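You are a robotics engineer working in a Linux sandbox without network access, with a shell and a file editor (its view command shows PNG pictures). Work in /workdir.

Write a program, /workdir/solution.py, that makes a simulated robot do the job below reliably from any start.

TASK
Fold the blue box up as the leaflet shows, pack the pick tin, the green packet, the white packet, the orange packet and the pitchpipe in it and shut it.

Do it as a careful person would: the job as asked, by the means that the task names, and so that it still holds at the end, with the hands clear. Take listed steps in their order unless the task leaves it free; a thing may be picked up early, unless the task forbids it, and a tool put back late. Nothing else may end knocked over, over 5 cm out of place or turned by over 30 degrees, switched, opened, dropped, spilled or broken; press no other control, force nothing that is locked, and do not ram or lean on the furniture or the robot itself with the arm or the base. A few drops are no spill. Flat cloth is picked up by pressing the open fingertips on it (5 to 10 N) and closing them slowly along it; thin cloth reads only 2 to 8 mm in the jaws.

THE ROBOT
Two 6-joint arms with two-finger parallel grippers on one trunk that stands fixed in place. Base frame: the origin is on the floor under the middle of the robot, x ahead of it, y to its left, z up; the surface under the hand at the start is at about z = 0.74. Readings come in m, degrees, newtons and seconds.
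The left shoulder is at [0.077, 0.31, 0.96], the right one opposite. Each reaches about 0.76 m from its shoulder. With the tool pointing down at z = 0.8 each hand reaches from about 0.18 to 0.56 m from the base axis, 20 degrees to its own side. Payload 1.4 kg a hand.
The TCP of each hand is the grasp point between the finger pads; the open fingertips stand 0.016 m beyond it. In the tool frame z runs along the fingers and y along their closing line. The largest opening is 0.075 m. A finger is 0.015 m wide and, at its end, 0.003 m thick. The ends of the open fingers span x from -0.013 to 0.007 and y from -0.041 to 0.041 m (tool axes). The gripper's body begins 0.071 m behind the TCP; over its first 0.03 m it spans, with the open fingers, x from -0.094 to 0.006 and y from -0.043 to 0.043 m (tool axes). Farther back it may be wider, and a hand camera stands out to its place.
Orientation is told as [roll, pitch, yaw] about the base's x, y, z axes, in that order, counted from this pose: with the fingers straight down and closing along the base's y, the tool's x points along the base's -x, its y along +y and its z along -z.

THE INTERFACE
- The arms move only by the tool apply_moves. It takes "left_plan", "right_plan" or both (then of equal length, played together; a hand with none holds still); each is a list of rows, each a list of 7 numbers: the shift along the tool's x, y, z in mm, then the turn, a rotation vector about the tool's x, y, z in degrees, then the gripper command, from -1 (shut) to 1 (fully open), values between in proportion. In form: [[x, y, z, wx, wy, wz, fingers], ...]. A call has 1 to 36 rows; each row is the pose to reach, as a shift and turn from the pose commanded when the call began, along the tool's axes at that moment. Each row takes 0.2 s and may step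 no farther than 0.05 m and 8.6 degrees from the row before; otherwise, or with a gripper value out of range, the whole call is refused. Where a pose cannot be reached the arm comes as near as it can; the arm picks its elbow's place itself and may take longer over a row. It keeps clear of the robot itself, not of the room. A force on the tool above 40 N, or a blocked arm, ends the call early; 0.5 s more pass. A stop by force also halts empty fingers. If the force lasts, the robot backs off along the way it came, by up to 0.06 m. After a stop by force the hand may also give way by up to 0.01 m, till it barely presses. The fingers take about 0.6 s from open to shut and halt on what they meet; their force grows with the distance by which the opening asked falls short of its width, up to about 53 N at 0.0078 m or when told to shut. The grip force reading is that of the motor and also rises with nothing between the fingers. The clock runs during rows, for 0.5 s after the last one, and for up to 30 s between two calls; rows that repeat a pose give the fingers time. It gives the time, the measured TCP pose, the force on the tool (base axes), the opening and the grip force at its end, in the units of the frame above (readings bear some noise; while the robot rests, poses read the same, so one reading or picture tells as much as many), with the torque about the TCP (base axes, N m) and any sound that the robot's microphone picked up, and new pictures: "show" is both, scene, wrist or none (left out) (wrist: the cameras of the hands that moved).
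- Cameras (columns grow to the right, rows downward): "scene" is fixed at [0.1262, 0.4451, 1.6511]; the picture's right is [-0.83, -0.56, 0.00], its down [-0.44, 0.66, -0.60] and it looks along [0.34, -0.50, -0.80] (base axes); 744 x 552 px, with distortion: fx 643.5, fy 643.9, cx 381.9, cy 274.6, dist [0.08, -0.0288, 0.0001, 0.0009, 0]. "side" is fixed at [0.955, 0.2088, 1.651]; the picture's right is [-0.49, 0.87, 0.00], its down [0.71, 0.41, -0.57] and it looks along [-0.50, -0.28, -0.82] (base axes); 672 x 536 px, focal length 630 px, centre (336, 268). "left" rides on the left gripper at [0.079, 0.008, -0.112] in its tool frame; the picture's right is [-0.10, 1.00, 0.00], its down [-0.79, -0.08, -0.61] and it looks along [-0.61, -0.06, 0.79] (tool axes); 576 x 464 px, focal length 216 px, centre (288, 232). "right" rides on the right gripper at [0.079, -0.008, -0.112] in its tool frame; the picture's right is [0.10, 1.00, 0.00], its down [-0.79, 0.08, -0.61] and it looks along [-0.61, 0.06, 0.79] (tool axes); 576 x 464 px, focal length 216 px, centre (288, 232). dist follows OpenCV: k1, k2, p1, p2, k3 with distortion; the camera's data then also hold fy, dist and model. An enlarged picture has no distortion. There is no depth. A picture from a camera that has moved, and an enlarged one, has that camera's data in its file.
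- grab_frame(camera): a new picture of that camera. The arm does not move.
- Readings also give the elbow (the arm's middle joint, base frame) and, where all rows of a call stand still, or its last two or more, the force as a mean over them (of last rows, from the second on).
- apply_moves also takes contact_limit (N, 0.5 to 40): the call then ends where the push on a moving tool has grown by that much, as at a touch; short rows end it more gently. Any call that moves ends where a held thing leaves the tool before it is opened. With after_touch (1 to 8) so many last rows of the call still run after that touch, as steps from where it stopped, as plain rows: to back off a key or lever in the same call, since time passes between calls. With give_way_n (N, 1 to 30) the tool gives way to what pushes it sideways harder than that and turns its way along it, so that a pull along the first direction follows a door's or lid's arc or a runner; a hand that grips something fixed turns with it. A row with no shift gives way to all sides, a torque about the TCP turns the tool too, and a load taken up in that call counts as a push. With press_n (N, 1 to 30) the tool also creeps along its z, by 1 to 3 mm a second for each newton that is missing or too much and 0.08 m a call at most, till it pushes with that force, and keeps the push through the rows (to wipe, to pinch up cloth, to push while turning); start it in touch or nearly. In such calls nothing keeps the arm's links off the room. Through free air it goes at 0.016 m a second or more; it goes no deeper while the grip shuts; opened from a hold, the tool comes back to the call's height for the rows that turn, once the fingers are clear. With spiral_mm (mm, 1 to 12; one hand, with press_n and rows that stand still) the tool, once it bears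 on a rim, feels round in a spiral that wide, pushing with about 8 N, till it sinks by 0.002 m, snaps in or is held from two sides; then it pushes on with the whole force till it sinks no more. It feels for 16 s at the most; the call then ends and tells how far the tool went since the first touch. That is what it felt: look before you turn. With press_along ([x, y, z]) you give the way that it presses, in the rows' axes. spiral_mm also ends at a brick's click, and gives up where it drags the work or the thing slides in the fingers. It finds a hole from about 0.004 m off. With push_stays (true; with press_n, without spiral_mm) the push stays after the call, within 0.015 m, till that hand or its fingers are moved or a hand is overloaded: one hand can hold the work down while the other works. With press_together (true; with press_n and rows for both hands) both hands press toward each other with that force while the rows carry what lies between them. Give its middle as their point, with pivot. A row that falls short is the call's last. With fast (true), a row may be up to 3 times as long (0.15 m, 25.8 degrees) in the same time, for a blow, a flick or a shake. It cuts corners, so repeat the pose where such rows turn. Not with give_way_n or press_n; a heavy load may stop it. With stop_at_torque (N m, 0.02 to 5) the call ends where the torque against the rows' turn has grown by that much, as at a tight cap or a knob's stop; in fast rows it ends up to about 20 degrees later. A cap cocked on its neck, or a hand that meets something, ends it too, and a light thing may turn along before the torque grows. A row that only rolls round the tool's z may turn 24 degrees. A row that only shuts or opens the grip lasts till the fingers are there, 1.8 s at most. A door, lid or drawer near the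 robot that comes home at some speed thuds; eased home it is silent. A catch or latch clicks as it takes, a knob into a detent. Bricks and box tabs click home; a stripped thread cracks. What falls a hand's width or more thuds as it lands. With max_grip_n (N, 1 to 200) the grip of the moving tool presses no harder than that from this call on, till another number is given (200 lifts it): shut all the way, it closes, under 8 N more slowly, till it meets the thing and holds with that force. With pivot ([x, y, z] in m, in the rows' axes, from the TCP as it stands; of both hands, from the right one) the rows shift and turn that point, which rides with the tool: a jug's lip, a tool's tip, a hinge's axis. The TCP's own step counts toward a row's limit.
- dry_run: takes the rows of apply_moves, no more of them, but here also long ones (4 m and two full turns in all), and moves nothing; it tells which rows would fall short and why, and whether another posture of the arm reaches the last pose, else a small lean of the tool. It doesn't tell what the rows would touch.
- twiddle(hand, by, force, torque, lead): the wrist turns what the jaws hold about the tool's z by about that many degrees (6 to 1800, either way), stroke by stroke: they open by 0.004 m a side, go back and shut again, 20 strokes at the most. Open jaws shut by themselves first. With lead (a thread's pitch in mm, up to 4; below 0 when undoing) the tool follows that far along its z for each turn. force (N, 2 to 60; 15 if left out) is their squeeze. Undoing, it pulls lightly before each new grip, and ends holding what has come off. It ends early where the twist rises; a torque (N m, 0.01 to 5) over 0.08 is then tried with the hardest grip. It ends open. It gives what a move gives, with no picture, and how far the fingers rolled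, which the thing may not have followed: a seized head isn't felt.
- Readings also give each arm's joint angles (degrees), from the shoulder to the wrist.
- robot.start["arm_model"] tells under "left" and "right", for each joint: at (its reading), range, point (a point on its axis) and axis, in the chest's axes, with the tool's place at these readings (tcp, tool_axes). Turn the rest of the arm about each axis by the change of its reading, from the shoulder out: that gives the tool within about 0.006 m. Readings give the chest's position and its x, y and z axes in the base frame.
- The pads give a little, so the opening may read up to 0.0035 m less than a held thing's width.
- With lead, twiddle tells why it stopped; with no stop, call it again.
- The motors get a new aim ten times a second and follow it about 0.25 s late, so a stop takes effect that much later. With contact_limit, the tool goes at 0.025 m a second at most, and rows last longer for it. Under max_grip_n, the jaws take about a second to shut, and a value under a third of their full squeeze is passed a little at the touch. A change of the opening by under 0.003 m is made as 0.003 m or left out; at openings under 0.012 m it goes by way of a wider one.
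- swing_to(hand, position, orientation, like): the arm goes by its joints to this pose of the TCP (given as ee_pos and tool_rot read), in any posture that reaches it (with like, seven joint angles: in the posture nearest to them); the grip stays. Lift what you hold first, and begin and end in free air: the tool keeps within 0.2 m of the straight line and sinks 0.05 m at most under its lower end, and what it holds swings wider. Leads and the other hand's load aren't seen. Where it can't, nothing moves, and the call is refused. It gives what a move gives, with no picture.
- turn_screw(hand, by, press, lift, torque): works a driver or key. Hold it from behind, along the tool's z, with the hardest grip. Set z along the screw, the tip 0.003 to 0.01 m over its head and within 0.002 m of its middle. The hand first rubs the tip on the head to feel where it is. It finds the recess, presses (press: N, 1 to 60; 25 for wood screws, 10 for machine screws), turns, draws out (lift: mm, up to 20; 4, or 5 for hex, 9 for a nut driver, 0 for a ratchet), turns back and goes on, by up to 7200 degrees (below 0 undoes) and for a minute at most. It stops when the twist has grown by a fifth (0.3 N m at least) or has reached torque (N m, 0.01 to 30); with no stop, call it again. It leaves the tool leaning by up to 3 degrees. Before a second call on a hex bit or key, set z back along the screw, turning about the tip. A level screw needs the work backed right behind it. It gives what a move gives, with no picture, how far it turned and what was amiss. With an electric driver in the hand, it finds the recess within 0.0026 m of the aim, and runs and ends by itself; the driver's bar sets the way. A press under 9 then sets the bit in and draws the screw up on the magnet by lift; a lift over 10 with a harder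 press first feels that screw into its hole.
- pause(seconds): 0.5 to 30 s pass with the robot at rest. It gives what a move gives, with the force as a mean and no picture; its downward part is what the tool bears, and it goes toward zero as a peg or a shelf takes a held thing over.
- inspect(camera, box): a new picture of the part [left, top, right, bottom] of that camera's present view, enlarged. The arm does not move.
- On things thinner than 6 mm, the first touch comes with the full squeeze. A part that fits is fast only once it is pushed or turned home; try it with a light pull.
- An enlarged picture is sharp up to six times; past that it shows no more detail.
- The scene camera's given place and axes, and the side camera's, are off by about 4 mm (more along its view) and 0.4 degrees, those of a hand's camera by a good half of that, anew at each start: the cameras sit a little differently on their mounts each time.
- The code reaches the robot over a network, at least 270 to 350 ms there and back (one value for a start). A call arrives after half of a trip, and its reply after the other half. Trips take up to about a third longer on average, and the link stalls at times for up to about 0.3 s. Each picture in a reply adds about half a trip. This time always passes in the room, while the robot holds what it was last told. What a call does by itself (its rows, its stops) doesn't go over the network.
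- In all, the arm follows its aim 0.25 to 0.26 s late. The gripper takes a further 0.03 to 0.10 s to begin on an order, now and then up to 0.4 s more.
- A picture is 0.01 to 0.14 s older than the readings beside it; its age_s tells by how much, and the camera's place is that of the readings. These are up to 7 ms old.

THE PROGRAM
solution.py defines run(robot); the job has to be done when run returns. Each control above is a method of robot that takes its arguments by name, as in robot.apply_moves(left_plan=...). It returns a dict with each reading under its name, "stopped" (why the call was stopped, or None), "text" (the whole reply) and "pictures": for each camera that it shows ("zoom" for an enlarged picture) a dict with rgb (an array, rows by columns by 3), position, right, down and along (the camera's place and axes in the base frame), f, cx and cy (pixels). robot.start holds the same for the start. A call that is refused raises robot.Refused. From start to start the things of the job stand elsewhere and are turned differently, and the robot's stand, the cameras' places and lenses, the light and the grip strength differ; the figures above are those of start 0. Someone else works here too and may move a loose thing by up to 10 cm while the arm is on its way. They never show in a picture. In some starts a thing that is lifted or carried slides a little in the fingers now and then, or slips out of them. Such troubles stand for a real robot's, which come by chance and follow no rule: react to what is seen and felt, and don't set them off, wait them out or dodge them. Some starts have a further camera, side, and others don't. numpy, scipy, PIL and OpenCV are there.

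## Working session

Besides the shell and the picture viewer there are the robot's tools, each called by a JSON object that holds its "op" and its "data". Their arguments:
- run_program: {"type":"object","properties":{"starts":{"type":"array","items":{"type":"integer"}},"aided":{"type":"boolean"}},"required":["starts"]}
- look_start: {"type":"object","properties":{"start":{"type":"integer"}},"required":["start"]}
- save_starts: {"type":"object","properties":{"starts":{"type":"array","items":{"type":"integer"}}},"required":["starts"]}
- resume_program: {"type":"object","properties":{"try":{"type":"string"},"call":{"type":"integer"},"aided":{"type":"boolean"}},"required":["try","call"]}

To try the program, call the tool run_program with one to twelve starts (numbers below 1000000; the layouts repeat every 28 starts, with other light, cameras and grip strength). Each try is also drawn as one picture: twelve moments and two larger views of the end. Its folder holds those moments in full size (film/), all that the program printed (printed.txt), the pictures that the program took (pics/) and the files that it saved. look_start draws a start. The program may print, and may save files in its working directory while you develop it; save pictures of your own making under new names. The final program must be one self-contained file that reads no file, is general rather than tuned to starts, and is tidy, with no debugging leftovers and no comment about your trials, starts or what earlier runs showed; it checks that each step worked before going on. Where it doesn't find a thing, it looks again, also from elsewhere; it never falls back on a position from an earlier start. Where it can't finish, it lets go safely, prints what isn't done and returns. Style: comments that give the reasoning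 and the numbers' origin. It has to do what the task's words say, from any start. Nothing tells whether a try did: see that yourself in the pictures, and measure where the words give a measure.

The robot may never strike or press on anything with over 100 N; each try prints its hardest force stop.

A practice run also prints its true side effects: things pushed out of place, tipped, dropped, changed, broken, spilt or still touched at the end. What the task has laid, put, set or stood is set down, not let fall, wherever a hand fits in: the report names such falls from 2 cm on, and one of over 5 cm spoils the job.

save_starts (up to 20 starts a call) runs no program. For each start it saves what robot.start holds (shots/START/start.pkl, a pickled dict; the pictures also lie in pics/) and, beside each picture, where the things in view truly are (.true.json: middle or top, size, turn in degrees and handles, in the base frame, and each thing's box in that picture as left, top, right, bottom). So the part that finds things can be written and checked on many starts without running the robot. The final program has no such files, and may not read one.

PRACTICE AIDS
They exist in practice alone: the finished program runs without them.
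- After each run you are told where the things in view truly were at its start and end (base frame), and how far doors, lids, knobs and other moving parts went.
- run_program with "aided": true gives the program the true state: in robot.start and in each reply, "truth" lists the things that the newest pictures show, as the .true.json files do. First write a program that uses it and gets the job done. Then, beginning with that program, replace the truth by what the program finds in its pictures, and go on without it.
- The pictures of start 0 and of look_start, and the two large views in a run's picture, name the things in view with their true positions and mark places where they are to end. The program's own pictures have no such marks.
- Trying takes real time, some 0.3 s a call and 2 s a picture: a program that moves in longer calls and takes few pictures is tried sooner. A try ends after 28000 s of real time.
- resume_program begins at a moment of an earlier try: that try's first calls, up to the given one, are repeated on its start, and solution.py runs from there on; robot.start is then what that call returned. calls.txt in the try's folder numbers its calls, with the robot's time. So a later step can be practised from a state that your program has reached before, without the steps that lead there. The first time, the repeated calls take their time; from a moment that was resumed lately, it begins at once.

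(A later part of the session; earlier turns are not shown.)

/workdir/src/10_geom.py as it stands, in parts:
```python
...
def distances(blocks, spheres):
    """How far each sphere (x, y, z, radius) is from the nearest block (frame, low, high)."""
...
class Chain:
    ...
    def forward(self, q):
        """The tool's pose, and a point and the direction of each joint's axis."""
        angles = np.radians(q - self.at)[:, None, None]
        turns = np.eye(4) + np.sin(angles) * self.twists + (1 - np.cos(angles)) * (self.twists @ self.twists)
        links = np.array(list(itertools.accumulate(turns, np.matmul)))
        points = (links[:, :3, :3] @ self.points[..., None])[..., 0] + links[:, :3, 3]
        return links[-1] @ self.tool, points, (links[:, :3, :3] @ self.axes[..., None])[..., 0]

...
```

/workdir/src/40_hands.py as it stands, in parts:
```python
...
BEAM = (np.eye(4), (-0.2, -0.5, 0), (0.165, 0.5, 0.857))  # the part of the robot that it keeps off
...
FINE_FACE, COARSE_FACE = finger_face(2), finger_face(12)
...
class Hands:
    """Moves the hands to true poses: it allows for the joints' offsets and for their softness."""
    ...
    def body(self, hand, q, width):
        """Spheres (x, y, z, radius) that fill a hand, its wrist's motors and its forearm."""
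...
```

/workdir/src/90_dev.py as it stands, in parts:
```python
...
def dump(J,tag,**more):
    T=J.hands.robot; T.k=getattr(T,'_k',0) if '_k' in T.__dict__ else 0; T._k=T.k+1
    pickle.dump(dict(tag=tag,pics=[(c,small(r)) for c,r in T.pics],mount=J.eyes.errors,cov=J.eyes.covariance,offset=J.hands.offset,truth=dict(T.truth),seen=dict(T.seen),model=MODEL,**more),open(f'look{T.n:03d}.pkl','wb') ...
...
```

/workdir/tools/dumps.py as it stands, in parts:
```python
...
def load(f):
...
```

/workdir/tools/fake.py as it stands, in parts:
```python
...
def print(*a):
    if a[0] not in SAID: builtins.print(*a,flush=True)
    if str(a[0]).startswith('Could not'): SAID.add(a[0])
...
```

```bash
cd /workdir; cat src/30_vision.py
```

```text
# --------------------------------------------------------------------------- pictures

# Hues as (log(red / green), log(blue / green)), counted from that of the table's wood in the same
# picture, which takes out each camera's cast. They are medians over many pictures.
WOOD = (0.14, -0.29)
HUES = {'wood': (0, 0), 'planks': (0.13, 0.19), 'grey': (-0.125, 0.26), 'blue': (-0.53, 0.65),
        'red': (0.75, 0.17), 'green': (-0.58, -0.19), 'orange': (0.48, -0.57)}
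GREYS = ('grey', 'white', 'black')
COLOURS = [*HUES, 'white', 'black']


class View:
    """A picture with its camera. `pose` has the picture's right, down and along as its axes."""

    def __init__(self, picture, camera):
        self.camera = camera
        axes = np.array([picture['right'], picture['down'], picture['along']]).T
        self.pose = pose(picture['position'], Rotation.from_matrix(axes).as_matrix())
        self.seat, self.joints = self.pose, None  # for a hand's camera: on the tool, and the arm's
        self.focal = np.array([picture['f'], picture.get('fy', picture['f'])])
        # The given centre counts from the picture's corner, array indices from a pixel's middle.
        self.centre = np.array([picture['cx'], picture['cy']]) - 0.5
        self.dist = np.array(picture.get('dist', np.zeros(5)), float)

        smooth = cv2.GaussianBlur(np.asarray(picture['rgb'], np.float32), (0, 0), 0.7)
        self.blueness = smooth[..., 2] - smooth[..., 0]
        logs = np.log(smooth + 4)
        hue, light = logs[..., [0, 2]] - logs[..., [1]], logs[..., 1]
        woody = np.all(np.abs(hue - WOOD) < (0.13, 0.14), -1) & (light > 3.5)
        enough = woody.mean() > 0.01
        hue -= np.median(hue[woody], 0) if enough else WOOD
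        light = light - (np.median(light[woody]) if enough else 4.9)
        self.label = np.uint8(np.argmin([((hue - h) ** 2).sum(-1) for h in np.float32(list(HUES.values()))], 0))
        grey = self.label == COLOURS.index('grey')
        self.label[grey & (light > -0.25)] = COLOURS.index('white')
        self.label[grey & (light < -0.35)] = COLOURS.index('black')
        # The arms are grey, black and white; thin grey lines are only blue and wood blurred.
        square = np.ones((5, 5), np.uint8)
        self.hidden = cv2.dilate(cv2.morphologyEx(np.uint8(grey) * 255, cv2.MORPH_OPEN, square), square)

    def shows(self, *colours):
        """1 where the picture has one of these colours, else 0."""
        return np.float32([name in colours for name in COLOURS])[self.label]

    def pixels(self, local):
        """Pixels of points given in the camera's own frame."""
        xy = local[..., :2] / np.maximum(local[..., 2:], 1e-3)
        if self.dist.any():
            k1, k2, p1, p2, k3 = self.dist
            x, y = xy[..., 0], xy[..., 1]
            r = np.minimum(x * x + y * y, 1.5)
            s = 1 + r * (k1 + r * (k2 + r * k3))
            xy = np.stack([x * s + 2 * p1 * x * y + p2 * (r + 2 * x * x),
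                           y * s + p1 * (r + 2 * y * y) + 2 * p2 * x * y], -1)
        return xy * self.focal + self.centre

    def project(self, points):
        return self.pixels(apply(inverse(self.pose), points))

    def rays(self, pixels):
        """Directions, in the camera's own frame, of the rays through these pixels."""
        xy = (pixels - self.centre) / self.focal
        ones = np.ones(xy.shape[:-1] + (1,))
        for _ in range(4 if self.dist.any() else 0):
            xy = xy + (pixels - self.pixels(np.concatenate([xy, ones], -1))) / self.focal
        return np.concatenate([xy, ones], -1)

    def shadow(self, points, level):
        """Where these points seem to lie on a level."""
        eye = self.pose[:3, 3]
        return eye + (points - eye) * (eye[2] - level) / np.maximum(eye[2] - points[:, 2:], 0.01)

    def within(self, pixels, margin):
        size = np.array(self.label.shape[::-1])
        return np.all((pixels > margin) & (pixels < size - 1 - margin), -1)


def sample(image, pixels):
    """Interpolated values at an array of pixels (rows x columns x 2); 0 outside the picture."""
    pixels = np.clip(pixels, -1e4, 1e4).astype(np.float32)
    return cv2.remap(image, pixels[..., 0], pixels[..., 1], cv2.INTER_LINEAR)


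# --------------------------------------------------------------------------- seen from above

class Plan:
    """A square grid on a level, in which pictures and outlines are compared as seen from above."""

    def __init__(self, middle, half, cell, level=TABLE):
        self.middle, self.cell, self.half = np.array(middle[:2]), cell, round(half / cell)
        self.level = level

    def points(self):
        steps = np.arange(-self.half, self.half + 1) * self.cell
        x, y = np.meshgrid(steps + self.middle[0], steps + self.middle[1])
        return np.stack([x, y, np.full_like(x, self.level)], -1)

    def picture(self, view, image):
        return sample(image, view.project(self.points))

    def draw(self, outlines):
        canvas = np.zeros((2 * self.half + 1,) * 2, np.uint8)
        for outline in outlines:
            corners = ((outline[:, :2] - self.middle) / self.cell + self.half) * 16
            cv2.fillPoly(canvas, [np.round(corners).astype(np.int32)], 255, cv2.LINE_AA, 4)
        return canvas.astype(np.float32) / 255

    def mean(self, within, without=()):
        """Weights that give a picture's mean within some outlines, but not within others."""
        area = np.maximum(self.draw(within) - self.draw(without), 0)
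        return area / area.sum()


def match(views, image, stencil, size, middle, span, cell, yaws, level=TABLE):
    """The frame, within `span` of `middle`, at which a shape of this size fits the views best.

    Also gives its score in each view. The scores are cubed before they are summed, so that
    views in which something stands in the way count for little."""
    small, shifts = Plan(middle, size, cell, level), Plan(middle, span, cell, level)
    large = Plan(middle, (small.half + shifts.half) * cell, cell, level)
    maps = [(view, large.picture(view, image(view))) for view in views]
    best = -1.0, 0.0, on_table(*middle[:2])
    for yaw in yaws:
        frame = on_table(*middle[:2], yaw)
        scores = np.array([cv2.matchTemplate(seen, stencil(small, view, frame), cv2.TM_CCORR)
                           for view, seen in maps])
        total = (np.maximum(scores, 0) ** 3).sum(0)
        at = np.unravel_index(total.argmax(), total.shape)
        if total[at] > best[0]:
            best = total[at], scores[:, at[0], at[1]], on_table(*shifts.points[at][:2], yaw)
    return best[2], best[1]


def find_table(views):
    """The frame at the table's front right corner: wood within its two edges, none outside."""
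    def stencil(plan, view, frame):
        def bands(near, far):
            return [apply(frame, rectangle(near, far, near, 0.62)),
                    apply(frame, rectangle(near, 0.48, near, far))]
        return plan.mean(bands(0, 0.04)) - plan.mean(bands(-0.04, 0.04), bands(0, 0.04))

    def image(view):  # the blank may overhang the edge, so blue tells nothing
        return view.shows('wood') + 0.5 * view.shows('blue')

    frame, _ = match(views, image, stencil, 0.66, (0.45, -0.35), 0.4, 0.01, range(-60, 61, 3))
    yaws = heading(frame) + np.arange(-3, 3.1, 0.5)
    return match(views, image, stencil, 0.66, frame[:3, 3], 0.03, 0.003, yaws)[0]


def find_box(views, box, span, turn):
    """The box, folded as it is, moved to where its outline covers most blue and least else."""
    def stencil(plan, view, frame):
        return plan.mean([view.shadow(o, TABLE) for o in Box(frame, box.angles).outlines()])

    def image(view):  # an arm may hide part of it, so grey tells nothing
        return 2 * view.shows('blue') + view.shows(*GREYS) - 1

    yaws = heading(box.frame) + np.arange(-turn, turn + 0.1, 3)
    frame, _ = match(views, image, stencil, 0.33, box.frame[:3, 3], span, 0.006, yaws)
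    yaws = heading(frame) + np.arange(-3, 3.1, 1)
    return Box(match(views, image, stencil, 0.33, frame[:3, 3], 0.015, 0.003, yaws)[0], box.angles)


def fit_thing(views, thing, middle, span, yaws):
    """The frame, at the height of `middle`, at which a thing's top has its colour and what is
    around it has not; and its score in each view. Its sides may be in the shade and don't count."""
    base, top = middle[2], middle[2] + thing.size[2] * MM

    def stencil(plan, view, frame):
        def outline(margin, *heights):
            foot = apply(frame, thing.footprint(margin))[:, :2]
            corners = np.vstack([np.insert(foot, 2, z, axis=1) for z in heights])
            return [cv2.convexHull(np.float32(view.shadow(corners, top)[:, :2]))[:, 0]]
        return plan.mean(outline(0, top)) - plan.mean(outline(6, base, top), outline(0, base, top))

    def image(view):  # the print is grey, or blurs into other hues, so it is closed over
        square = np.ones((5, 5) if view.joints is None else (9, 9))
        return np.maximum(view.shows(*GREYS), cv2.morphologyEx(view.shows(thing.colour), cv2.MORPH_CLOSE, square))

    frame, scores = match(views, image, stencil, 0.07, middle, span, 0.002, [0] if thing.round else yaws, top)
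    frame[2, 3] = base
    return frame, scores


def find_thing(views, thing, middle, span, ground, close):
    """A thing's frame, or None. `ground` tells the height at which it would lie at some points (nan
    where it can't). With `close`, only what a hand's camera shows counts as found."""
    plan = Plan(middle, span, 0.004, TABLE + 0.012)
    spot = Plan(middle, 0.055, 0.004)
    ring = np.linalg.norm(spot.points[..., :2] - spot.middle, axis=-1)
    core, around = ring < 0.015, (ring > 0.038) & (ring < 0.052)
    weights = np.float32(core / core.sum() - around / around.sum())
    scores = np.array([cv2.filter2D(plan.picture(view, view.shows(thing.colour)), -1, weights)
                       for view in views])
    heights = ground(plan.points)
    total = (np.maximum(scores - 0.15, 0) ** 2).sum(0) * np.isfinite(heights)
    found = []
    for _ in range(3):
        at = np.unravel_index(total.argmax(), total.shape)
        if total[at] < 0.05:
            break
        best = [views[i] for i in np.argsort(-scores[:, at[0], at[1]])[:4]]
        frame, fits = fit_thing(best, thing, [*plan.points[at][:2], heights[at]], 0.02, range(0, 180, 6))
        score = max(fit * (view.joints is not None or not close) for view, fit in zip(best, fits))
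        if score > 0.55:  # a thing in full view scores 0.8 to 0.95, a corner of an arm under 0.5
            found.append((score ** 3 * total[at], frame))
        total[np.linalg.norm(plan.points - plan.points[at], axis=-1) < 0.04] = 0
    return max(found, key=lambda pair: pair[0])[1] if found else None


# --------------------------------------------------------------------------- the box's rims

def first_hit(to_camera, rays):
    """The index of the panel whose face each ray meets first (-1: none)."""
    depth, index = np.full(len(rays), np.inf), np.full(len(rays), -1)
    for i, (name, t) in enumerate(to_camera.items()):
        eye, d, outline = inverse(t)[:3, 3], rays @ t[:3, :3], PANELS[name].outline
        along = ((CARD * MM if eye[2] > 0 else 0.0) - eye[2]) / (d[:, 2] + 1e-12)
        xy = eye[:2] + along[:, None] * d[:, :2]
        hit = (along > 0) & (along < depth) & np.all((xy > outline.min(0)) & (xy < outline.max(0)), 1)
        if hit.any():
            hit[hit] = inside(outline, xy[hit])
        if name == 'floor':
            hit &= ~(inside(SLOTS[0], xy) | inside(SLOTS[1], xy))
        depth[hit], index[hit] = along[hit], i
    return index


def visible_rims(view, poses, only):
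    """The points of some panels' rims at which the picture should turn from blue to something else.

    Gives each one's panel, its place in the camera's frame, its pixel and the outward direction."""
    to_camera = {name: inverse(view.pose) @ t for name, t in poses.items()}
    parts = []
    for name in only:
        t, (rim, outward, cut) = to_camera[name], RIMS[name]
        up = np.array([0, 0, math.copysign(CARD / 2 * MM, inverse(t)[2, 3])])
        local = apply(t, rim + up)
        at = view.pixels(local)
        tangent = outward[:, [1, 0, 2]] * [1, -1, 0]
        normal = unit((view.pixels(apply(t, rim + up + MM * tangent)) - at)[:, ::-1] * [1, -1] + 1e-9)
        out = ((view.pixels(apply(t, rim + up + MM * outward)) - at) * normal).sum(1)
        normal *= np.sign(out)[:, None]
        # A cut edge is brown: where it is 2 px wide it shows even in front of another panel.
        brown = cut & (((view.pixels(apply(t, rim - up)) - at) * normal).sum(1) > 2)
        keep = view.within(at, 4) & (local[:, 2] > 0.03) & (np.abs(out) > 0.12)
        index = np.full(len(rim), list(PANELS).index(name))
        parts.append([part[keep] for part in (index, local, at, normal, brown)])
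    index, local, at, normal, brown = map(np.concatenate, zip(*parts))
    rays = view.rays(np.vstack([at + step * normal for step in (-1.2, 2, 4)]))
    own, near, far = first_hit(to_camera, rays).reshape(3, -1)
    keep = (own == index) & (brown | ((near < 0) & (far < 0)))
    return index[keep], local[keep], at[keep], normal[keep]


def find_rims(view, pixels, normals, reach):
    """How far along each normal the blue ends (px), whether it does so within reach, and whether
    the place is in view at all."""
    if not len(pixels):
        return np.zeros(0), np.zeros(0, bool), np.zeros(0, bool)
    steps = np.arange(-reach - 2.5, reach + 2.51, 0.5)
    line = pixels[:, None] + steps[None, :, None] * normals[:, None]
    blue, hidden = sample(view.blueness, line), sample(view.hidden, line)
    offsets, before = steps[4:-4], blue[:, :-8]
    fall = blue[:, 2:-6] - blue[:, 6:-2]
    clear = np.maximum(hidden[:, 4:-4], hidden[:, 8:]) < 25
    good = (before > 15) & (fall > 0.35 * before) & clear
    good[:, 1:-1] &= (fall[:, 1:-1] >= fall[:, :-2]) & (fall[:, 1:-1] >= fall[:, 2:])
    good[:, [0, -1]] = False
    best = np.argmin(np.where(good, np.abs(offsets), 1e9), 1).clip(1, len(offsets) - 2)
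    rows = np.arange(len(pixels))
    a, b, c = (fall[rows, best + k] for k in (-1, 0, 1))
    peak = np.clip(0.25 * (a - c) / np.minimum(a - 2 * b + c, -1e-6), -0.25, 0.25)
    return offsets[best] + peak, good[rows, best], clear[:, len(offsets) // 2]


def agreement(views, box, only=tuple(PANELS)):
    """How many points of these panels' rims are in view, and how many of those are where told."""
    poses, in_view, met = box.poses(), 0, 0
    for view in views:
        _, _, pixels, normals = visible_rims(view, poses, only)
        _, found, clear = find_rims(view, pixels, normals, 1.5 if view.joints is None else 3)
        in_view, met = in_view + (found | clear).sum(), met + found.sum()
    return in_view, met


def creased(box, name, angle):
    """The box with one crease folded. The wall's top is too narrow to see, and goes with the inner wall."""
    return box.folded({name: angle, **({'top': 0.82 * angle} if name == 'inner' else {})})


def seek_creases(views, box, ranges):
    """Find one crease after the other within its range. Gives the merit of the result, the share
    of those panels' rims that it explains, and the box."""
    def merit(box, panels):
        in_view, met = agreement(views, box, panels)
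        return met - 0.4 * in_view, met / max(in_view, 1)

    for name, (low, high) in ranges.items():
        # Steps that move the panel's far end by about 3 mm.
        far = max(np.abs((PANELS[n].outline - PANELS[name].point[:2]) @ PANELS[name].axis[[1, 0]]).max()
                  for n in carried_by(name))
        angles = np.arange(low, high + 0.1, max(1.5, 0.17 / far))
        merits = [merit(creased(box, name, angle), carried_by(name))[0] for angle in angles]
        box = creased(box, name, angles[np.argmax(merits - 0.1 * np.abs(angles - box.angles.get(name, 0)))])
    return *merit(box, {n: 0 for name in ranges for n in carried_by(name)}), box


class Eyes:
    """Takes pictures, and fits the box to them, and with it the errors of cameras and joints."""

    def __init__(self, robot, hands):
        self.robot, self.hands = robot, hands
        self.fixed = [name for name in ('side', 'scene') if name in robot.start['pictures']]
        self.forget()

    def forget(self):
        """Start the errors (mm, degrees) anew, with the spreads that the robot's data sheet tells."""
        spreads = {name: (4, 4, 7, 0.5, 0.5, 0.5) for name in self.fixed}
        for hand in HANDS:
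            spreads.update({hand: (2.5, 2.5, 4.5, 0.25, 0.25, 0.25), (hand, 'joints'): (2.5,) * 6})
        self.errors = {key: np.zeros(6) for key in spreads}
        self.covariance = np.diag(np.ravel(list(spreads.values())) ** 2)
        self.hands.offset = {hand: self.errors[hand, 'joints'] for hand in HANDS}

    def learn(self, change, covariance):
        for error, more in zip(self.errors.values(), change.reshape(-1, 6)):
            error += more
        # The arms sag differently in each posture, so their offsets never count as quite known.
        drift = [0.1 if isinstance(key, tuple) else 0 for key in self.errors]
        self.covariance = covariance + np.diag(np.repeat(drift, 6) ** 2)

    def feel(self, hand, height):
        """Learn from shut fingers that rest at a known height. Pictures alone hardly tell a camera
        that sits too high on its hand from a hand that is too high."""
        tool, points, axes = self.hands.links(hand)
        tip = min(apply(tool @ TIP, rectangle(-6, 6, -2.5, 2.5) * MM), key=lambda corner: corner[2])
        rise = np.radians(np.cross(axes, tip - points)[:, 2]) / MM
        row = np.ravel([rise * (key == (hand, 'joints')) for key in self.errors])
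        gain = self.covariance @ row / (row @ self.covariance @ row + 0.5)
        self.learn(gain * (height - tip[2]) / MM, self.covariance - np.outer(gain, row @ self.covariance))

    def views(self, hands):
        return [self.view(camera) for camera in (*self.fixed, *hands)]

    def view(self, camera):
        view = View(self.robot.grab_frame(camera=camera)['pictures'][camera], camera)
        if camera in HANDS:
            view.seat = inverse(read_pose(self.hands.reply, camera)) @ view.pose
            view.joints = self.hands.joints(camera)
        self.place(view)
        return view

    def place(self, view, mount=0.0, offset=0.0):
        """Give a view its true pose. Returns its arm's joint axes as (points, directions)."""
        mount = self.errors[view.camera] + mount
        view.pose = view.seat @ pose(mount[:3] * MM, rot_vec(mount[3:]))
        if view.joints is None:
            return None
        q = view.joints + self.hands.offset[view.camera] + offset
        tool, *axes = self.hands.chain[view.camera].forward(q)
        view.pose = tool @ view.pose
        return axes

    def fit(self, views, box, play, reaches, learn=False):
        """The box that fits the rims best, by least squares with each unknown's spread as a prior.

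        The unknowns, in mm and degrees: the box's place, its creases (`play` gives their spreads),
        a small error of each view's own and, to `learn` them, the cameras' mounts and the joints'
        offsets. The rims are sought anew for each of the `reaches` (mm)."""
        spread = {'box': [30, 30, 10], 'creases': [play.get(name, 1e-3) for name in PANELS]}
        for i, view in enumerate(views):
            spread[i] = np.repeat((0.4, 0.03) if view.joints is None else (0.8, 0.25), 3)
        prior = np.diag(np.concatenate(list(spread.values())) ** -2.0)
        own = len(prior)
        if learn:
            prior = block_diag(prior, np.linalg.inv(self.covariance))
            spread.update(self.errors)
        ends = np.cumsum([0] + [len(s) for s in spread.values()])
        column = {key: slice(a, b) for key, a, b in zip(spread, ends, ends[1:])}
        x, information = np.zeros(len(prior)), prior
        hangs = np.array([[n in carried_by(crease) for crease in PANELS] for n in PANELS])

        def value(key):
            return x[column[key]] if key in column else 0.0

        def moved():
            dx, dy, turn = value('box')
            angles = {n: box.angles.get(n, 0.0) + d for n, d in zip(PANELS, value('creases'))}
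            return Box(box.frame @ pose((dx * MM, dy * MM, 0), rot_z(turn)), angles)

        for reach in reaches:
            now, rows, misses, scales = moved(), [], [], []
            poses = now.poses()
            creases = ([apply(t, PANELS[n].point) for n, t in poses.items()],
                       [t[:3, :3] @ PANELS[n].axis for n, t in poses.items()])
            for i, view in enumerate(views):
                arm = self.place(view, value(i) + value(view.camera), value((view.camera, 'joints')))
                index, local, pixels, normals = visible_rims(view, poses, PANELS)
                if len(index) < 10:
                    continue
                span = max(2, round(reach * MM * view.focal[0] / np.median(local[:, 2])))
                miss, found, _ = find_rims(view, pixels, normals, span)
                # How far a rim's image moves along its normal for each m that its point moves.
                across = normals * view.focal / local[:, 2:]
                pull = np.c_[across, -(across * local[:, :2]).sum(1) / local[:, 2]] @ view.pose[:3, :3].T
                moment = np.cross(apply(view.pose, local), pull)

                def by_turns(points, axes):
                    return np.radians(moment @ np.transpose(axes) + pull @ np.cross(points, axes).T)

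                def by_motion(t):
                    return np.c_[pull @ t[:3, :3] * MM, by_turns([t[:3, 3]] * 3, t[:3, :3].T)]

                jac = np.zeros((len(index), len(x)))
                jac[:, column['box']] = by_motion(now.frame)[:, [0, 1, 5]]
                jac[:, column['creases']] = by_turns(*creases) * hangs[index]
                jac[:, column[i]] = -by_motion(view.pose)
                if learn:
                    jac[:, column[view.camera]] = jac[:, column[i]]
                    if arm:
                        jac[:, column[view.camera, 'joints']] = -by_turns(*arm)
                rows.append(jac[found])
                misses.append(miss[found])
                scales.append(np.full(found.sum(), 0.3 + span / 4))
            if not rows:
                break
            jac, miss, scale = map(np.concatenate, (rows, misses, scales))
            step = np.zeros(len(x))
            for _ in range(4):
                # Neighbouring points share their errors, so each counts as if 2 px were its noise.
                weight = 0.25 / (1 + ((miss - jac @ step) / scale) ** 2)
                information = (jac.T * weight) @ jac + prior
                step = np.linalg.solve(information, jac.T @ (weight * miss) - prior @ x)
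            x += step
        if learn:
            self.learn(x[own:], np.linalg.inv(information)[own:, own:])
        for i, view in enumerate(views):
            self.place(view, value(i))
        return moved()

    def track(self, views, box, ranges):
        """The box after small moves, and with the creases in `ranges` anywhere within those."""
        play = {name: 4 for name in PANELS if abs(box.angles.get(name, 0)) > 3}
        box = self.fit(views, box, play, (10, 5))
        if ranges:
            found = [seek_creases(views, box, ranges)]
            if found[0][1] < 0.7:  # the first search took the last crease to be where it should
                name, (low, high) = list(ranges.items())[-1]
                found += [seek_creases(views, creased(box, name, a), ranges) for a in np.arange(low, high, 15)]
            box = max(found, key=lambda result: result[0])[2]
        return self.fit(views, box, {**play, **dict.fromkeys(ranges, 8)}, (5, 3, 2))
```

```bash
cd /workdir; cat tools/l3.sh tools/lg.sh tools/l2.sh; cat exp/probe.py | head -70; cat exp/note.py; ls runs | tail -15
```

```text
#!/bin/bash
# l3.sh run: one line per step: calls, then the main events
python3 - $1 <<'P'
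import sys,re,collections
ev=[];last=None
for l in open(f'/workdir/runs/{sys.argv[1]}/log.txt',errors='ignore'):
    w=l.split()
    if not w: continue
    if l.startswith('>> END'): print(f'{w[2]}@{w[4]}:',' '.join(ev)[:330]); ev=[]
    elif l.startswith('>> Could'): ev.append('!'+re.search(r'\((.{0,28})',l)[1].split(')')[0]+'!')
    elif l.startswith('>> NOT') or l.startswith('>> CRASH'): print(' '.join(ev)[:400],l.strip()[:70]); ev=[]
    elif l.startswith('>> '):
        if 'RESYNC' not in l: ev.append('{'+l[3:30].strip()+'}')
    elif 'LOOK until' in l: ev.append('['+','.join(x for x in w[7:] if re.match(r'[a-z]+:',x) and not x.startswith(('top','inner:9','inner:10')))+']' if 'FAILED' not in l else '[FAILED]'); last=None
    elif len(w)>1 and w[1].split(':')[0] in('prise','sweep','drag','tow','lift_front','lock_front','press_wall','roll_tray','fork_flap','swing_lid','tuck_flap','press_lid','carry'):
        k=w[1].split(':')[0]
        if k!=last: ev.append(k)
        last=k
    elif 'LOOK settle' in l: last=None
    if 'click' in l: ev.append('CLICK')
if ev: print(' '.join(ev)[:400])
P
#!/bin/bash
# lg.sh run from to : condensed log
f=/workdir/runs/$1/log.txt
if [ -z "$2" ]; then grep -a "^>>\|LOOK until\|FAILED\|stopped\|reach" $f | sed 's/LOOK until:[0-9]* //; s/ real=.*//; s/[0-9]p [0-9.]*s //' | cut -c1-170; else awk -v a=$2 -v b=$3 '{if($1+0>0)n=$1+0; if(n>=a&&n<=b)print}' $f | cut -c1-${4:-170}; fi
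#!/bin/bash
# l2.sh run from to [width]: compact log without travel looks
/workdir/tools/lg.sh $1 $2 $3 260 | grep -av "^[0-9]* let_go\|^[0-9]* rise:\|LOOK [^u]" | sed -E 's/the commanded pose.*//; s/\(the readings.*//; s/stopped in row/ST/; s/the force on the tool passed its limit//; s/^([0-9]+) [a-z_]*:([0-9]+)/\1:\2/; s/LOOK until:[0-9]+ [0-9]+p [0-9.]+s/L/; s/ real=.*//' | cut -c1-${4:-170}
def run(robot):
    H=Hands(robot); rng=np.random.default_rng(int(robot.start['right_ee_pos'][0]*1e4)); out=[]; I=np.eye(4); t0=time.time()
    def q(h,t): return H.posture(h,t,I)
    def row(h,t):
        d=inverse(H.aim[h])@t.pose(I)@inverse(TIP); return [*(d[:3,3]/MM).tolist(),*vec_rot(d[:3,:3]).tolist(),t.width*2/75-1]
    def apart(a,b,wa,wb):
        l,r=H.body('left',a,wa),H.body('right',b,wb); return (cdist(l[:,:3],r[:,:3])-l[:,3:]-r[:,3]).min()*1000
    U=rng.uniform
    while len(out)<700 and time.time()-t0<240:
        kind=rng.choice(['pair','pair','pair','left','right'])
        if kind=='pair':
            L=Tip(U((300,0,750),(560,200,900)),U((-35,-10),(15,40)),U(-100,40),rng.choice([0,60])); R=Tip(U((300,-200,750),(560,-30,900)),U((-35,-35),(15,10)),U(-40,100),rng.choice([0,60]))
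            d=unit([U(-.8,.8),-1,U(-.4,.2)]); b=q('right',R)
            if b is None or distances([BEAM],H.body('right',b,R.width)).min()<.02: continue
            s=-100
            while s<300:
                a=q('left',L.shifted(*s*d))
                if a is None: break
                g=apart(a,b,L.width,R.width)
                if g<55: break
                s+=g-50
            if a is None or g<45: continue
            Ls=[L.shifted(*(s+2.5*k)*d) for k in range(34)]; A=[q('left',t) for t in Ls]
            if any(x is None for x in A) or min(distances([BEAM],H.body('left',x,L.width)).min() for x in A[::11])<.02: continue
            r=robot.dry_run(left_plan=[row('left',Ls[0].shifted(0,80,60))]+[row('left',t) for t in Ls],right_plan=[row('right',R)]*35)
            out.append(dict(kind='pair',A=A,b=b,w=(L.width,R.width),text=r['text']))
        else:
            h=str(kind); s=SIGN[h]; T=Tip(U((400,-200,745),(420,100,880)),U((-45,-30),(15,30)),U(-90,90),rng.choice([0,60])); x=0
            while x<300:
                a=q(h,T.shifted(-x,0,0))
                if a is None: break
                g=distances([BEAM],H.body(h,a,T.width)).min()*1000
                if g<35: break
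                x+=g-30
            if a is None or g<25: continue
            Ts=[T.shifted(-x-2*k,0,0) for k in range(34)]; A=[q(h,t) for t in Ts]
            if any(x is None for x in A): continue
            o=OTHER[h]
            r=robot.dry_run(**{h+'_plan':[row(h,Ts[0].shifted(40,0,40))]+[row(h,t) for t in Ts],o+'_plan':[row(o,Tip((300,SIGN[o]*550,1000)))]*35})
            out.append(dict(kind=h,A=A,w=T.width,text=r['text']))
        if len(out)%20==0: pickle.dump(out,open('probe.pkl','wb'))
    pickle.dump(out,open('probe.pkl','wb')); print(len(out)); print(out[0]['text'][:700])
def note(s,tag,h='right'):
    H=s.hands; B=s.box.frame; t=inverse(B)@H.tip(h); w=H.width(h); T=H.robot
    a,b=[apply(t,[0,k*w/2*MM,0])*1000 for k in (1,-1)]
    c=T.box(); c=inverse(B)@c
    sys.stdout.write(f"{tag} {a} {b} w{w:.1f} g{H.reply[h+'_gripper_force']:.0f} F{np.round(B[:3,:3].T@H.reply[h+'_ft_force'])} box{c[:2,3]*1000-T.bias[:2]} {({ab(k):round(v) for k,v in T.seen.items() if abs(v)>1})}\n".replace('  ',' ').replace('[ ','['))
076_start4
077_start4
078_start4
079_start4
080_start4
081_start0
081_start1
081_start12
081_start13
081_start2
081_start3
081_start7
081_start9
082_start0
082_start4
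```

```bash
cd /workdir; cat > /tmp/an1.py <<'P'
import pickle,re,collections,numpy as np
D=pickle.load(open('runs/082_start4/probe.pkl','rb'))+pickle.load(open('runs/082_start0/probe.pkl','rb'))
print(len(D), collections.Counter(d['kind'] for d in D))
c=collections.Counter()
for d in D:
    t=re.sub(r'-?\d+\.?\d*','N',d['text']); t=re.sub(r'(N, )+','',t); c[d['kind'],t[:330]]+=1
for k,v in c.most_common(14): print(v,k)
print(D[1]['text'])
P
python3 /tmp/an1.py
```

```text
503 Counter({'pair': 287, 'right': 130, 'left': 86})
136 ('pair', 'every row is in reach')
99 ('pair', 'left hand would fall short: row N (row N: the arm would meet the other arm; short by N m and N degrees; another posture of the arm reaches the last pose)')
49 ('pair', 'left hand would fall short: row N (row N: the arm would meet the other arm; short by N m and N degrees; no clear posture reaches the last pose from here; it does with the tool turned by [N] degrees about the base axes)')
38 ('right', "right hand would fall short: row N (row N: the arm would meet the robot's body; short by N m and N degrees; no clear posture reaches the last pose from here)")
37 ('right', "right hand would fall short: row N (row N: the arm would meet the robot's body; short by N m and N degrees; no clear posture reaches the last pose from here; it does with the tool turned by [N] degrees about the base axes)")
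28 ('right', "left hand would fall short: row N (row N: joint N at its end (N is at the shoulder); short by N m and N degrees; no clear posture reaches the last pose from here; it does with the tool turned by [N] degrees about the base axes)\nright hand would fall short: row N (row N: the arm would meet the robot's body; short by N m and N deg")
28 ('left', "left hand would fall short: row N (row N: the arm would meet the robot's body; short by N m and N degrees; no clear posture reaches the last pose from here)")
25 ('left', "left hand would fall short: row N (row N: the arm would meet the robot's body; short by N m and N degrees; no clear posture reaches the last pose from here; it does with the tool turned by [N] degrees about the base axes)")
21 ('right', 'every row is in reach')
20 ('left', 'every row is in reach')
8 ('left', "left hand would fall short: row N (row N: the arm would meet the robot's body; short by N m and N degrees; no clear posture reaches the last pose from here)\nright hand would fall short: row N (row N: joint N at its end (N is at the shoulder); short by N m and N degrees; no clear posture reaches the last pose from here; it does w")
6 ('right', 'left hand would fall short: row N (row N: joint N at its end (N is at the shoulder); short by N m and N degrees; no clear posture reaches the last pose from here; it does with the tool turned by [N] degrees about the base axes)')
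5 ('left', "left hand would fall short: row N (row N: the arm would meet the robot's body; short by N m and N degrees; no clear posture reaches the last pose from here; it does with the tool turned by [N] degrees about the base axes)\nright hand would fall short: row N (row N: joint N at its end (N is at the shoulder); short by N m and N deg")
2 ('pair', 'left hand would fall short: row N (row N: the arm would meet the other arm; short by N m and N degrees; no clear posture reaches the last pose from here)')
left hand would fall short: row 34, 35 (row 34: the arm would meet the other arm; short by 0.005 m and 0.0 degrees; another posture of the arm reaches the last pose)
```

```bash
cd /workdir; cat tools/load.py | head -20; cat > /tmp/an2.py <<'P'
import pickle,re,collections,glob,numpy as np
exec(''.join(open(f).read() for f in sorted(glob.glob('src/[1-4]*.py'))))
np.set_printoptions(suppress=True,linewidth=200,precision=1)
class R: pass
S=[]
for k in (4,0):
    R.start=pickle.load(open(f'shots/{k}/start.pkl','rb')); H=Hands(R)
    for d in pickle.load(open(f'runs/082_start{k}/probe.pkl','rb')):
        h='left' if d['kind']=='pair' else d['kind']
        m=re.search(h+r' hand would fall short: .*?\(row (\d+): the arm would meet',d['text'])
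        r=int(m[1])-2 if m else None
        def fr(h,q): 
            t,p,a=H.chain[h].forward(q); return t,p,a
        S.append(dict(kind=d['kind'],r=r,A=[fr(h,q) for q in d['A']],b=fr('right',d['b']) if 'b' in d else None,w=d['w'],qa=d['A'],qb=d.get('b')))
pickle.dump(S,open('/tmp/S.pkl','wb'))
nf=2*len(COARSE_FACE); names=['fin']*nf+[f'palm{i}' for i in range(9)]+['neck0','neck1']+['stalk']*4+['cam','m5','m4','fa1','fa2','fa3','elb']
G=collections.defaultdict(list); ok=[]
for s in S:
    if s['kind']=='pair':
        i=s['r'] if s['r'] is not None else 33
        l,r=H.body('left',s['qa'][max(i,0)],s['w'][0]),H.body('right',s['qb'],s['w'][1]); g=cdist(l[:,:3],r[:,:3])-l[:,3:]-r[:,3]
        a,b=np.unravel_index(g.argmin(),g.shape); G[(s['r'] is not None,*sorted((names[a][:4],names[b][:4])))].append(round(g.min()*1000))
    else:
        i=s['r'] if s['r'] is not None else 33
        g=distances([BEAM],H.body(s['kind'],s['qa'][max(i,0)],s['w'])); G[(s['r'] is not None,'B',names[g.argmin()])].append(round(g.min()*1000))
for k in sorted(G): print(k,sorted(G[k])[::max(1,len(G[k])//14)],len(G[k]),max(G[k]))
P
python3 /tmp/an2.py
```

```text
import sys,time,os
os.environ['OMP_NUM_THREADS']=os.environ['OPENBLAS_NUM_THREADS']='1'
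sys.path.insert(0,'/workdir/tools')
from u import *
exec(''.join(open(f).read() for f in sorted(glob.glob('/workdir/src/[1-5]*.py'))))
np.set_printoptions(precision=1,suppress=True,linewidth=200)
(False, 'B', 'cam') [0, 2, 5, 5, 6, 7, 11, 12, 12, 14, 14, 15, 15, 17, 19, 23, 25, 29, 31] 37 31
(False, 'B', 'fin') [3, 3, 5, 9, 9, 11, 12, 13, 13, 21] 10 21
(False, 'cam', 'cam') [-10, 1, 1] 3 1
(False, 'cam', 'fin') [-24, -20, -16, -14, -14, -12, -10, -10, -7, -7, -5, -4, 5, 13, 15, 19, 19, 23, 34, 54] 20 54
(False, 'cam', 'm5') [-16, -11, -8, -4, 0, 0, 1, 1, 8, 35] 10 35
(False, 'cam', 'palm') [-23, -16, -15, -7, -7, -7, -5, 3, 8, 9, 14, 16, 19, 45, 48, 56] 16 56
(False, 'fa3', 'm4') [20, 51] 2 51
(False, 'fa3', 'm5') [17, 47] 2 47
(False, 'fin', 'fin') [-17, -16, -14, -13, -10, -8, -6, -3, -1, 1, 9, 13, 20, 27, 47] 29 47
(False, 'fin', 'm5') [-4, 11, 27] 3 27
(False, 'fin', 'palm') [-25, -21, -21, -19, -17, -16, -14, -13, -12, -6, 0, 7, 7, 8, 13, 26, 41, 48, 53] 37 53
(False, 'fin', 'stal') [-15] 1 -15
(False, 'm4', 'm5') [17] 1 17
(False, 'm5', 'm5') [0] 1 0
(False, 'm5', 'palm') [-1, 47] 2 47
(False, 'm5', 'stal') [-12] 1 -12
(False, 'palm', 'palm') [-18, -13, -13, -4, 2, 7, 8, 15, 21] 9 21
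(True, 'B', 'cam') [-18, -16, -14, -13, -12, -10, -10, -8, -6, -6, -5, -4, -3, -2, 0, 24] 61 24
(True, 'B', 'fin') [-12, -4, -3, -2, 0, 1, 2, 2, 3, 4, 6, 10, 14, 18, 30] 90 33
(True, 'B', 'm5') [-12] 1 -12
(True, 'B', 'neck1') [-8] 1 -8
(True, 'B', 'palm0') [23, 26] 2 26
(True, 'B', 'palm3') [13] 1 13
(True, 'B', 'palm5') [9] 1 9
(True, 'B', 'palm6') [1, 1, 4, 20, 26, 33] 6 33
(True, 'B', 'palm8') [10, 12, 12, 15, 23, 24] 6 24
(True, 'cam', 'fin') [2, 13] 2 13
(True, 'cam', 'm4') [-7, -5] 2 -5
(True, 'cam', 'm5') [-10, -2, 14, 16, 21, 22, 27, 27, 32] 9 32
(True, 'elb', 'fin') [36] 1 36
(True, 'elb', 'm4') [55] 1 55
(True, 'elb', 'm5') [61] 1 61
(True, 'fa1', 'm4') [28] 1 28
(True, 'fa1', 'palm') [12] 1 12
(True, 'fa2', 'm4') [-21] 1 -21
(True, 'fa2', 'm5') [25] 1 25
(True, 'fa2', 'palm') [38] 1 38
(True, 'fa3', 'm5') [27, 62] 2 62
(True, 'fa3', 'palm') [50] 1 50
(True, 'fin', 'fin') [-7, -6, -3, 4, 31] 5 31
(True, 'fin', 'm4') [17, 18, 19] 3 19
(True, 'fin', 'm5') [-10, -3, 0, 4, 8, 8, 11, 15, 16, 28, 32, 35, 39, 46, 54] 29 54
(True, 'fin', 'palm') [-23, -18, -18, -15, -11, -5, -3, 2, 4, 7, 7, 9, 9, 10, 17, 18, 18, 20, 21, 21, 23, 34] 22 34
(True, 'fin', 'stal') [-1] 1 -1
(True, 'm4', 'm5') [-2, 0, 1, 2, 5, 8, 37, 38] 8 38
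(True, 'm4', 'palm') [5, 8, 18, 26] 4 26
(True, 'm5', 'm5') [-19, -13, -12, -10, -9, -5, -4, -3, -3, -1, 0, 0, 27, 27, 28] 15 28
(True, 'm5', 'palm') [-8, -6, -2, 0, 4, 7, 11, 11, 11, 12, 13, 14, 15, 16, 17, 19, 19, 19, 20, 22, 24, 26, 29, 31, 47, 51] 26 51
(True, 'palm', 'palm') [-29, -15, -13, -10, -7, 12, 14, 17, 18, 23, 25, 31] 12 31
(True, 'palm', 'stal') [16] 1 16
```

```bash
cd /workdir; cat > /tmp/an3.py <<'P'
import pickle,numpy as np
np.set_printoptions(suppress=True,linewidth=200,precision=1)
S=pickle.load(open('/tmp/S.pkl','rb'))
for s in S[:2]:
    t,p,a=s['A'][0]; print(((p-t[:3,3])@t[:3,:3]*1000)); print((a@t[:3,:3]).round(2)); print(np.linalg.norm(np.diff(p,axis=0),axis=1)*1000)
P=[s for s in S if s['kind']=='pair' and s['r'] is not None and s['r']>0]
print(len(P),len([s for s in S if s['kind']=='pair' and s['r'] is not None and s['r']<=0]))
def seg(a,b,c,d):
    u=np.linspace(0,1,30)[:,None]; A=a+u*(b-a); B=c+u*(d-c); D=np.linalg.norm(A[:,None]-B[None],axis=2); i,j=np.unravel_index(D.argmin(),D.shape); return D.min()*1000,i/29,j/29
def caps(f):
    t,p,a=f; return {'fa':(p[2],p[3]),'w':(p[3],p[4]),'h':(p[4],t[:3,3]-.07*t[:3,2])}
for s in P[:40]:
    L,R=caps(s['A'][s['r']]),caps(s['b'])
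    o=sorted((round(seg(*L[a],*R[b])[0]),a,b,*np.round(seg(*L[a],*R[b])[1:],1).tolist()) for a in L for b in R)
    print(o[:3], 'tcp',round(np.linalg.norm(s['A'][s['r']][0][:3,3]-s['b'][0][:3,3])*1000))
P
python3 /tmp/an3.py; python3 -c "import torch" ; python3 -c "import jax"; python3 -c "import sklearn"
```

```text
[[ 129.2 -435.3  -40.3]
 [ 123.9 -414.6  -80.5]
 [  60.9 -228.9 -257.3]
 [ -38.5    2.3 -240.1]
 [ -59.3   36.4 -166.3]
 [ -43.9   -0.  -131. ]]
[[-0.1 -0.1  1. ]
 [ 0.9  0.4  0.1]
 [ 0.9  0.4  0.1]
 [ 0.9  0.4  0.1]
 [-0.4  0.9  0. ]
 [-0.   0.  -1. ]]
[ 45.5 264.  252.3  83.9  53. ]
[[ 181.1  327.6 -112.5]
 [ 178.1  297.6 -146.6]
 [ 158.1  122.4 -343.1]
 [ -19.2  -19.5 -233.2]
 [ -68.4  -31.1 -166.3]
 [ -43.9   -0.  -131. ]]
[[-0.2  0.4  0.9]
 [-0.7  0.6 -0.4]
 [-0.7  0.6 -0.4]
 [-0.7  0.6 -0.4]
 [-0.6 -0.8 -0. ]
 [-0.   0.  -1. ]]
[ 45.5 264.  252.3  83.9  53. ]
143 7
[(142, 'h', 'h', 0.5, 0.0), (142, 'h', 'w', 0.5, 1.0), (153, 'w', 'h', 1.0, 0.0)] tcp 184
[(80, 'h', 'h', 0.6, 0.3), (81, 'h', 'w', 0.3, 1.0), (87, 'w', 'h', 0.8, 0.0)] tcp 72
[(107, 'h', 'h', 1.0, 0.5), (124, 'h', 'w', 0.9, 1.0), (137, 'h', 'fa', 0.3, 1.0)] tcp 132
[(149, 'h', 'h', 0.0, 0.8), (149, 'w', 'h', 1.0, 0.8), (166, 'w', 'fa', 0.3, 0.9)] tcp 220
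[(103, 'h', 'h', 0.1, 0.0), (103, 'h', 'w', 0.1, 1.0), (103, 'w', 'h', 1.0, 0.0)] tcp 134
[(90, 'h', 'fa', 0.0, 0.7), (90, 'w', 'fa', 1.0, 0.7), (111, 'h', 'w', 0.0, 0.0)] tcp 112
[(88, 'h', 'h', 0.0, 0.0), (88, 'h', 'w', 0.0, 1.0), (88, 'w', 'h', 1.0, 0.0)] tcp 201
[(105, 'h', 'h', 0.0, 0.3), (105, 'w', 'h', 1.0, 0.3), (112, 'w', 'w', 0.8, 1.0)] tcp 159
[(118, 'h', 'h', 0.8, 0.0), (118, 'h', 'w', 0.8, 1.0), (146, 'w', 'w', 1.0, 0.5)] tcp 180
[(125, 'h', 'fa', 0.3, 0.8), (129, 'w', 'fa', 1.0, 0.8), (132, 'h', 'w', 0.3, 0.0)] tcp 228
[(119, 'h', 'h', 1.0, 0.8), (125, 'h', 'w', 0.2, 0.3), (127, 'h', 'fa', 0.2, 1.0)] tcp 95
[(87, 'h', 'h', 0.0, 1.0), (87, 'w', 'h', 1.0, 1.0), (159, 'fa', 'h', 1.0, 1.0)] tcp 125
[(81, 'h', 'h', 0.1, 0.0), (81, 'h', 'w', 0.1, 1.0), (82, 'w', 'h', 1.0, 0.0)] tcp 132
[(131, 'w', 'h', 0.5, 0.6), (136, 'fa', 'h', 1.0, 0.5), (137, 'h', 'h', 0.0, 0.8)] tcp 158
[(88, 'h', 'w', 0.1, 0.6), (88, 'w', 'w', 1.0, 0.6), (91, 'h', 'h', 0.2, 0.0)] tcp 153
[(131, 'h', 'h', 0.0, 1.0), (131, 'w', 'h', 1.0, 1.0), (155, 'fa', 'fa', 1.0, 0.5)] tcp 173
[(89, 'h', 'h', 0.3, 1.0), (98, 'w', 'h', 1.0, 1.0), (173, 'h', 'w', 0.0, 1.0)] tcp 85
[(108, 'h', 'w', 0.3, 0.7), (110, 'h', 'h', 0.4, 0.0), (113, 'w', 'w', 1.0, 0.4)] tcp 164
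[(113, 'h', 'fa', 0.0, 0.2), (113, 'w', 'fa', 1.0, 0.2), (187, 'fa', 'fa', 1.0, 0.2)] tcp 343
[(84, 'h', 'fa', 0.0, 0.5), (84, 'w', 'fa', 1.0, 0.5), (151, 'fa', 'fa', 1.0, 0.4)] tcp 150
[(104, 'h', 'h', 0.0, 0.9), (104, 'w', 'h', 1.0, 0.9), (150, 'h', 'w', 0.0, 0.9)] tcp 158
[(89, 'h', 'h', 0.0, 0.0), (89, 'h', 'w', 0.0, 1.0), (89, 'w', 'h', 0.9, 0.0)] tcp 194
[(100, 'h', 'w', 0.2, 0.6), (102, 'w', 'w', 1.0, 0.5), (104, 'h', 'h', 0.3, 0.0)] tcp 128
[(96, 'w', 'h', 0.2, 0.0), (96, 'w', 'w', 0.2, 1.0), (97, 'fa', 'h', 1.0, 0.0)] tcp 144
[(115, 'h', 'h', 0.0, 0.2), (115, 'w', 'h', 1.0, 0.2), (117, 'h', 'w', 0.0, 1.0)] tcp 152
[(121, 'h', 'fa', 0.0, 0.2), (121, 'w', 'fa', 1.0, 0.2), (166, 'fa', 'fa', 1.0, 0.1)] tcp 253
[(130, 'h', 'h', 0.0, 1.0), (130, 'w', 'h', 1.0, 1.0), (181, 'fa', 'h', 1.0, 1.0)] tcp 156
[(98, 'h', 'h', 0.0, 0.0), (98, 'h', 'w', 0.0, 1.0), (98, 'w', 'h', 1.0, 0.0)] tcp 99
[(109, 'h', 'h', 0.0, 1.0), (109, 'w', 'h', 1.0, 1.0), (188, 'fa', 'h', 1.0, 1.0)] tcp 138
[(110, 'w', 'h', 0.3, 0.3), (113, 'fa', 'h', 1.0, 0.2), (115, 'w', 'w', 0.2, 1.0)] tcp 172
[(128, 'h', 'h', 0.5, 1.0), (141, 'w', 'h', 1.0, 1.0), (186, 'h', 'w', 0.0, 1.0)] tcp 88
[(161, 'h', 'h', 0.6, 0.0), (161, 'h', 'w', 0.6, 1.0), (177, 'w', 'h', 1.0, 0.0)] tcp 230
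[(78, 'h', 'fa', 0.4, 1.0), (78, 'h', 'w', 0.4, 0.0), (91, 'w', 'fa', 1.0, 1.0)] tcp 185
[(139, 'h', 'h', 0.0, 0.4), (139, 'w', 'h', 1.0, 0.4), (148, 'w', 'w', 0.9, 1.0)] tcp 215
[(90, 'h', 'h', 0.0, 0.0), (90, 'h', 'w', 0.0, 1.0), (90, 'w', 'h', 1.0, 0.0)] tcp 120
[(104, 'h', 'h', 0.0, 0.0), (104, 'h', 'w', 0.0, 1.0), (104, 'w', 'h', 1.0, 0.0)] tcp 222
[(110, 'h', 'h', 0.6, 1.0), (122, 'w', 'h', 0.9, 0.6), (136, 'w', 'w', 0.4, 1.0)] tcp 107
[(145, 'h', 'h', 0.0, 0.5), (145, 'w', 'h', 1.0, 0.5), (157, 'h', 'w', 0.0, 1.0)] tcp 157
[(87, 'h', 'fa', 0.0, 0.2), (87, 'w', 'fa', 0.9, 0.2), (117, 'fa', 'fa', 1.0, 0.2)] tcp 167
[(114, 'h', 'h', 0.6, 1.0), (121, 'w', 'h', 0.3, 0.6), (123, 'fa', 'h', 1.0, 0.4)] tcp 112Traceback (most recent call last):
  File "<string>", line 1, in <module>
    import torch
ModuleNotFoundError: No module named 'torch'
Traceback (most recent call last):
  File "<string>", line 1, in <module>
    import jax
ModuleNotFoundError: No module named 'jax'
Traceback (most recent call last):
  File "<string>", line 1, in <module>
    import sklearn
ModuleNotFoundError: No module named 'sklearn'
```

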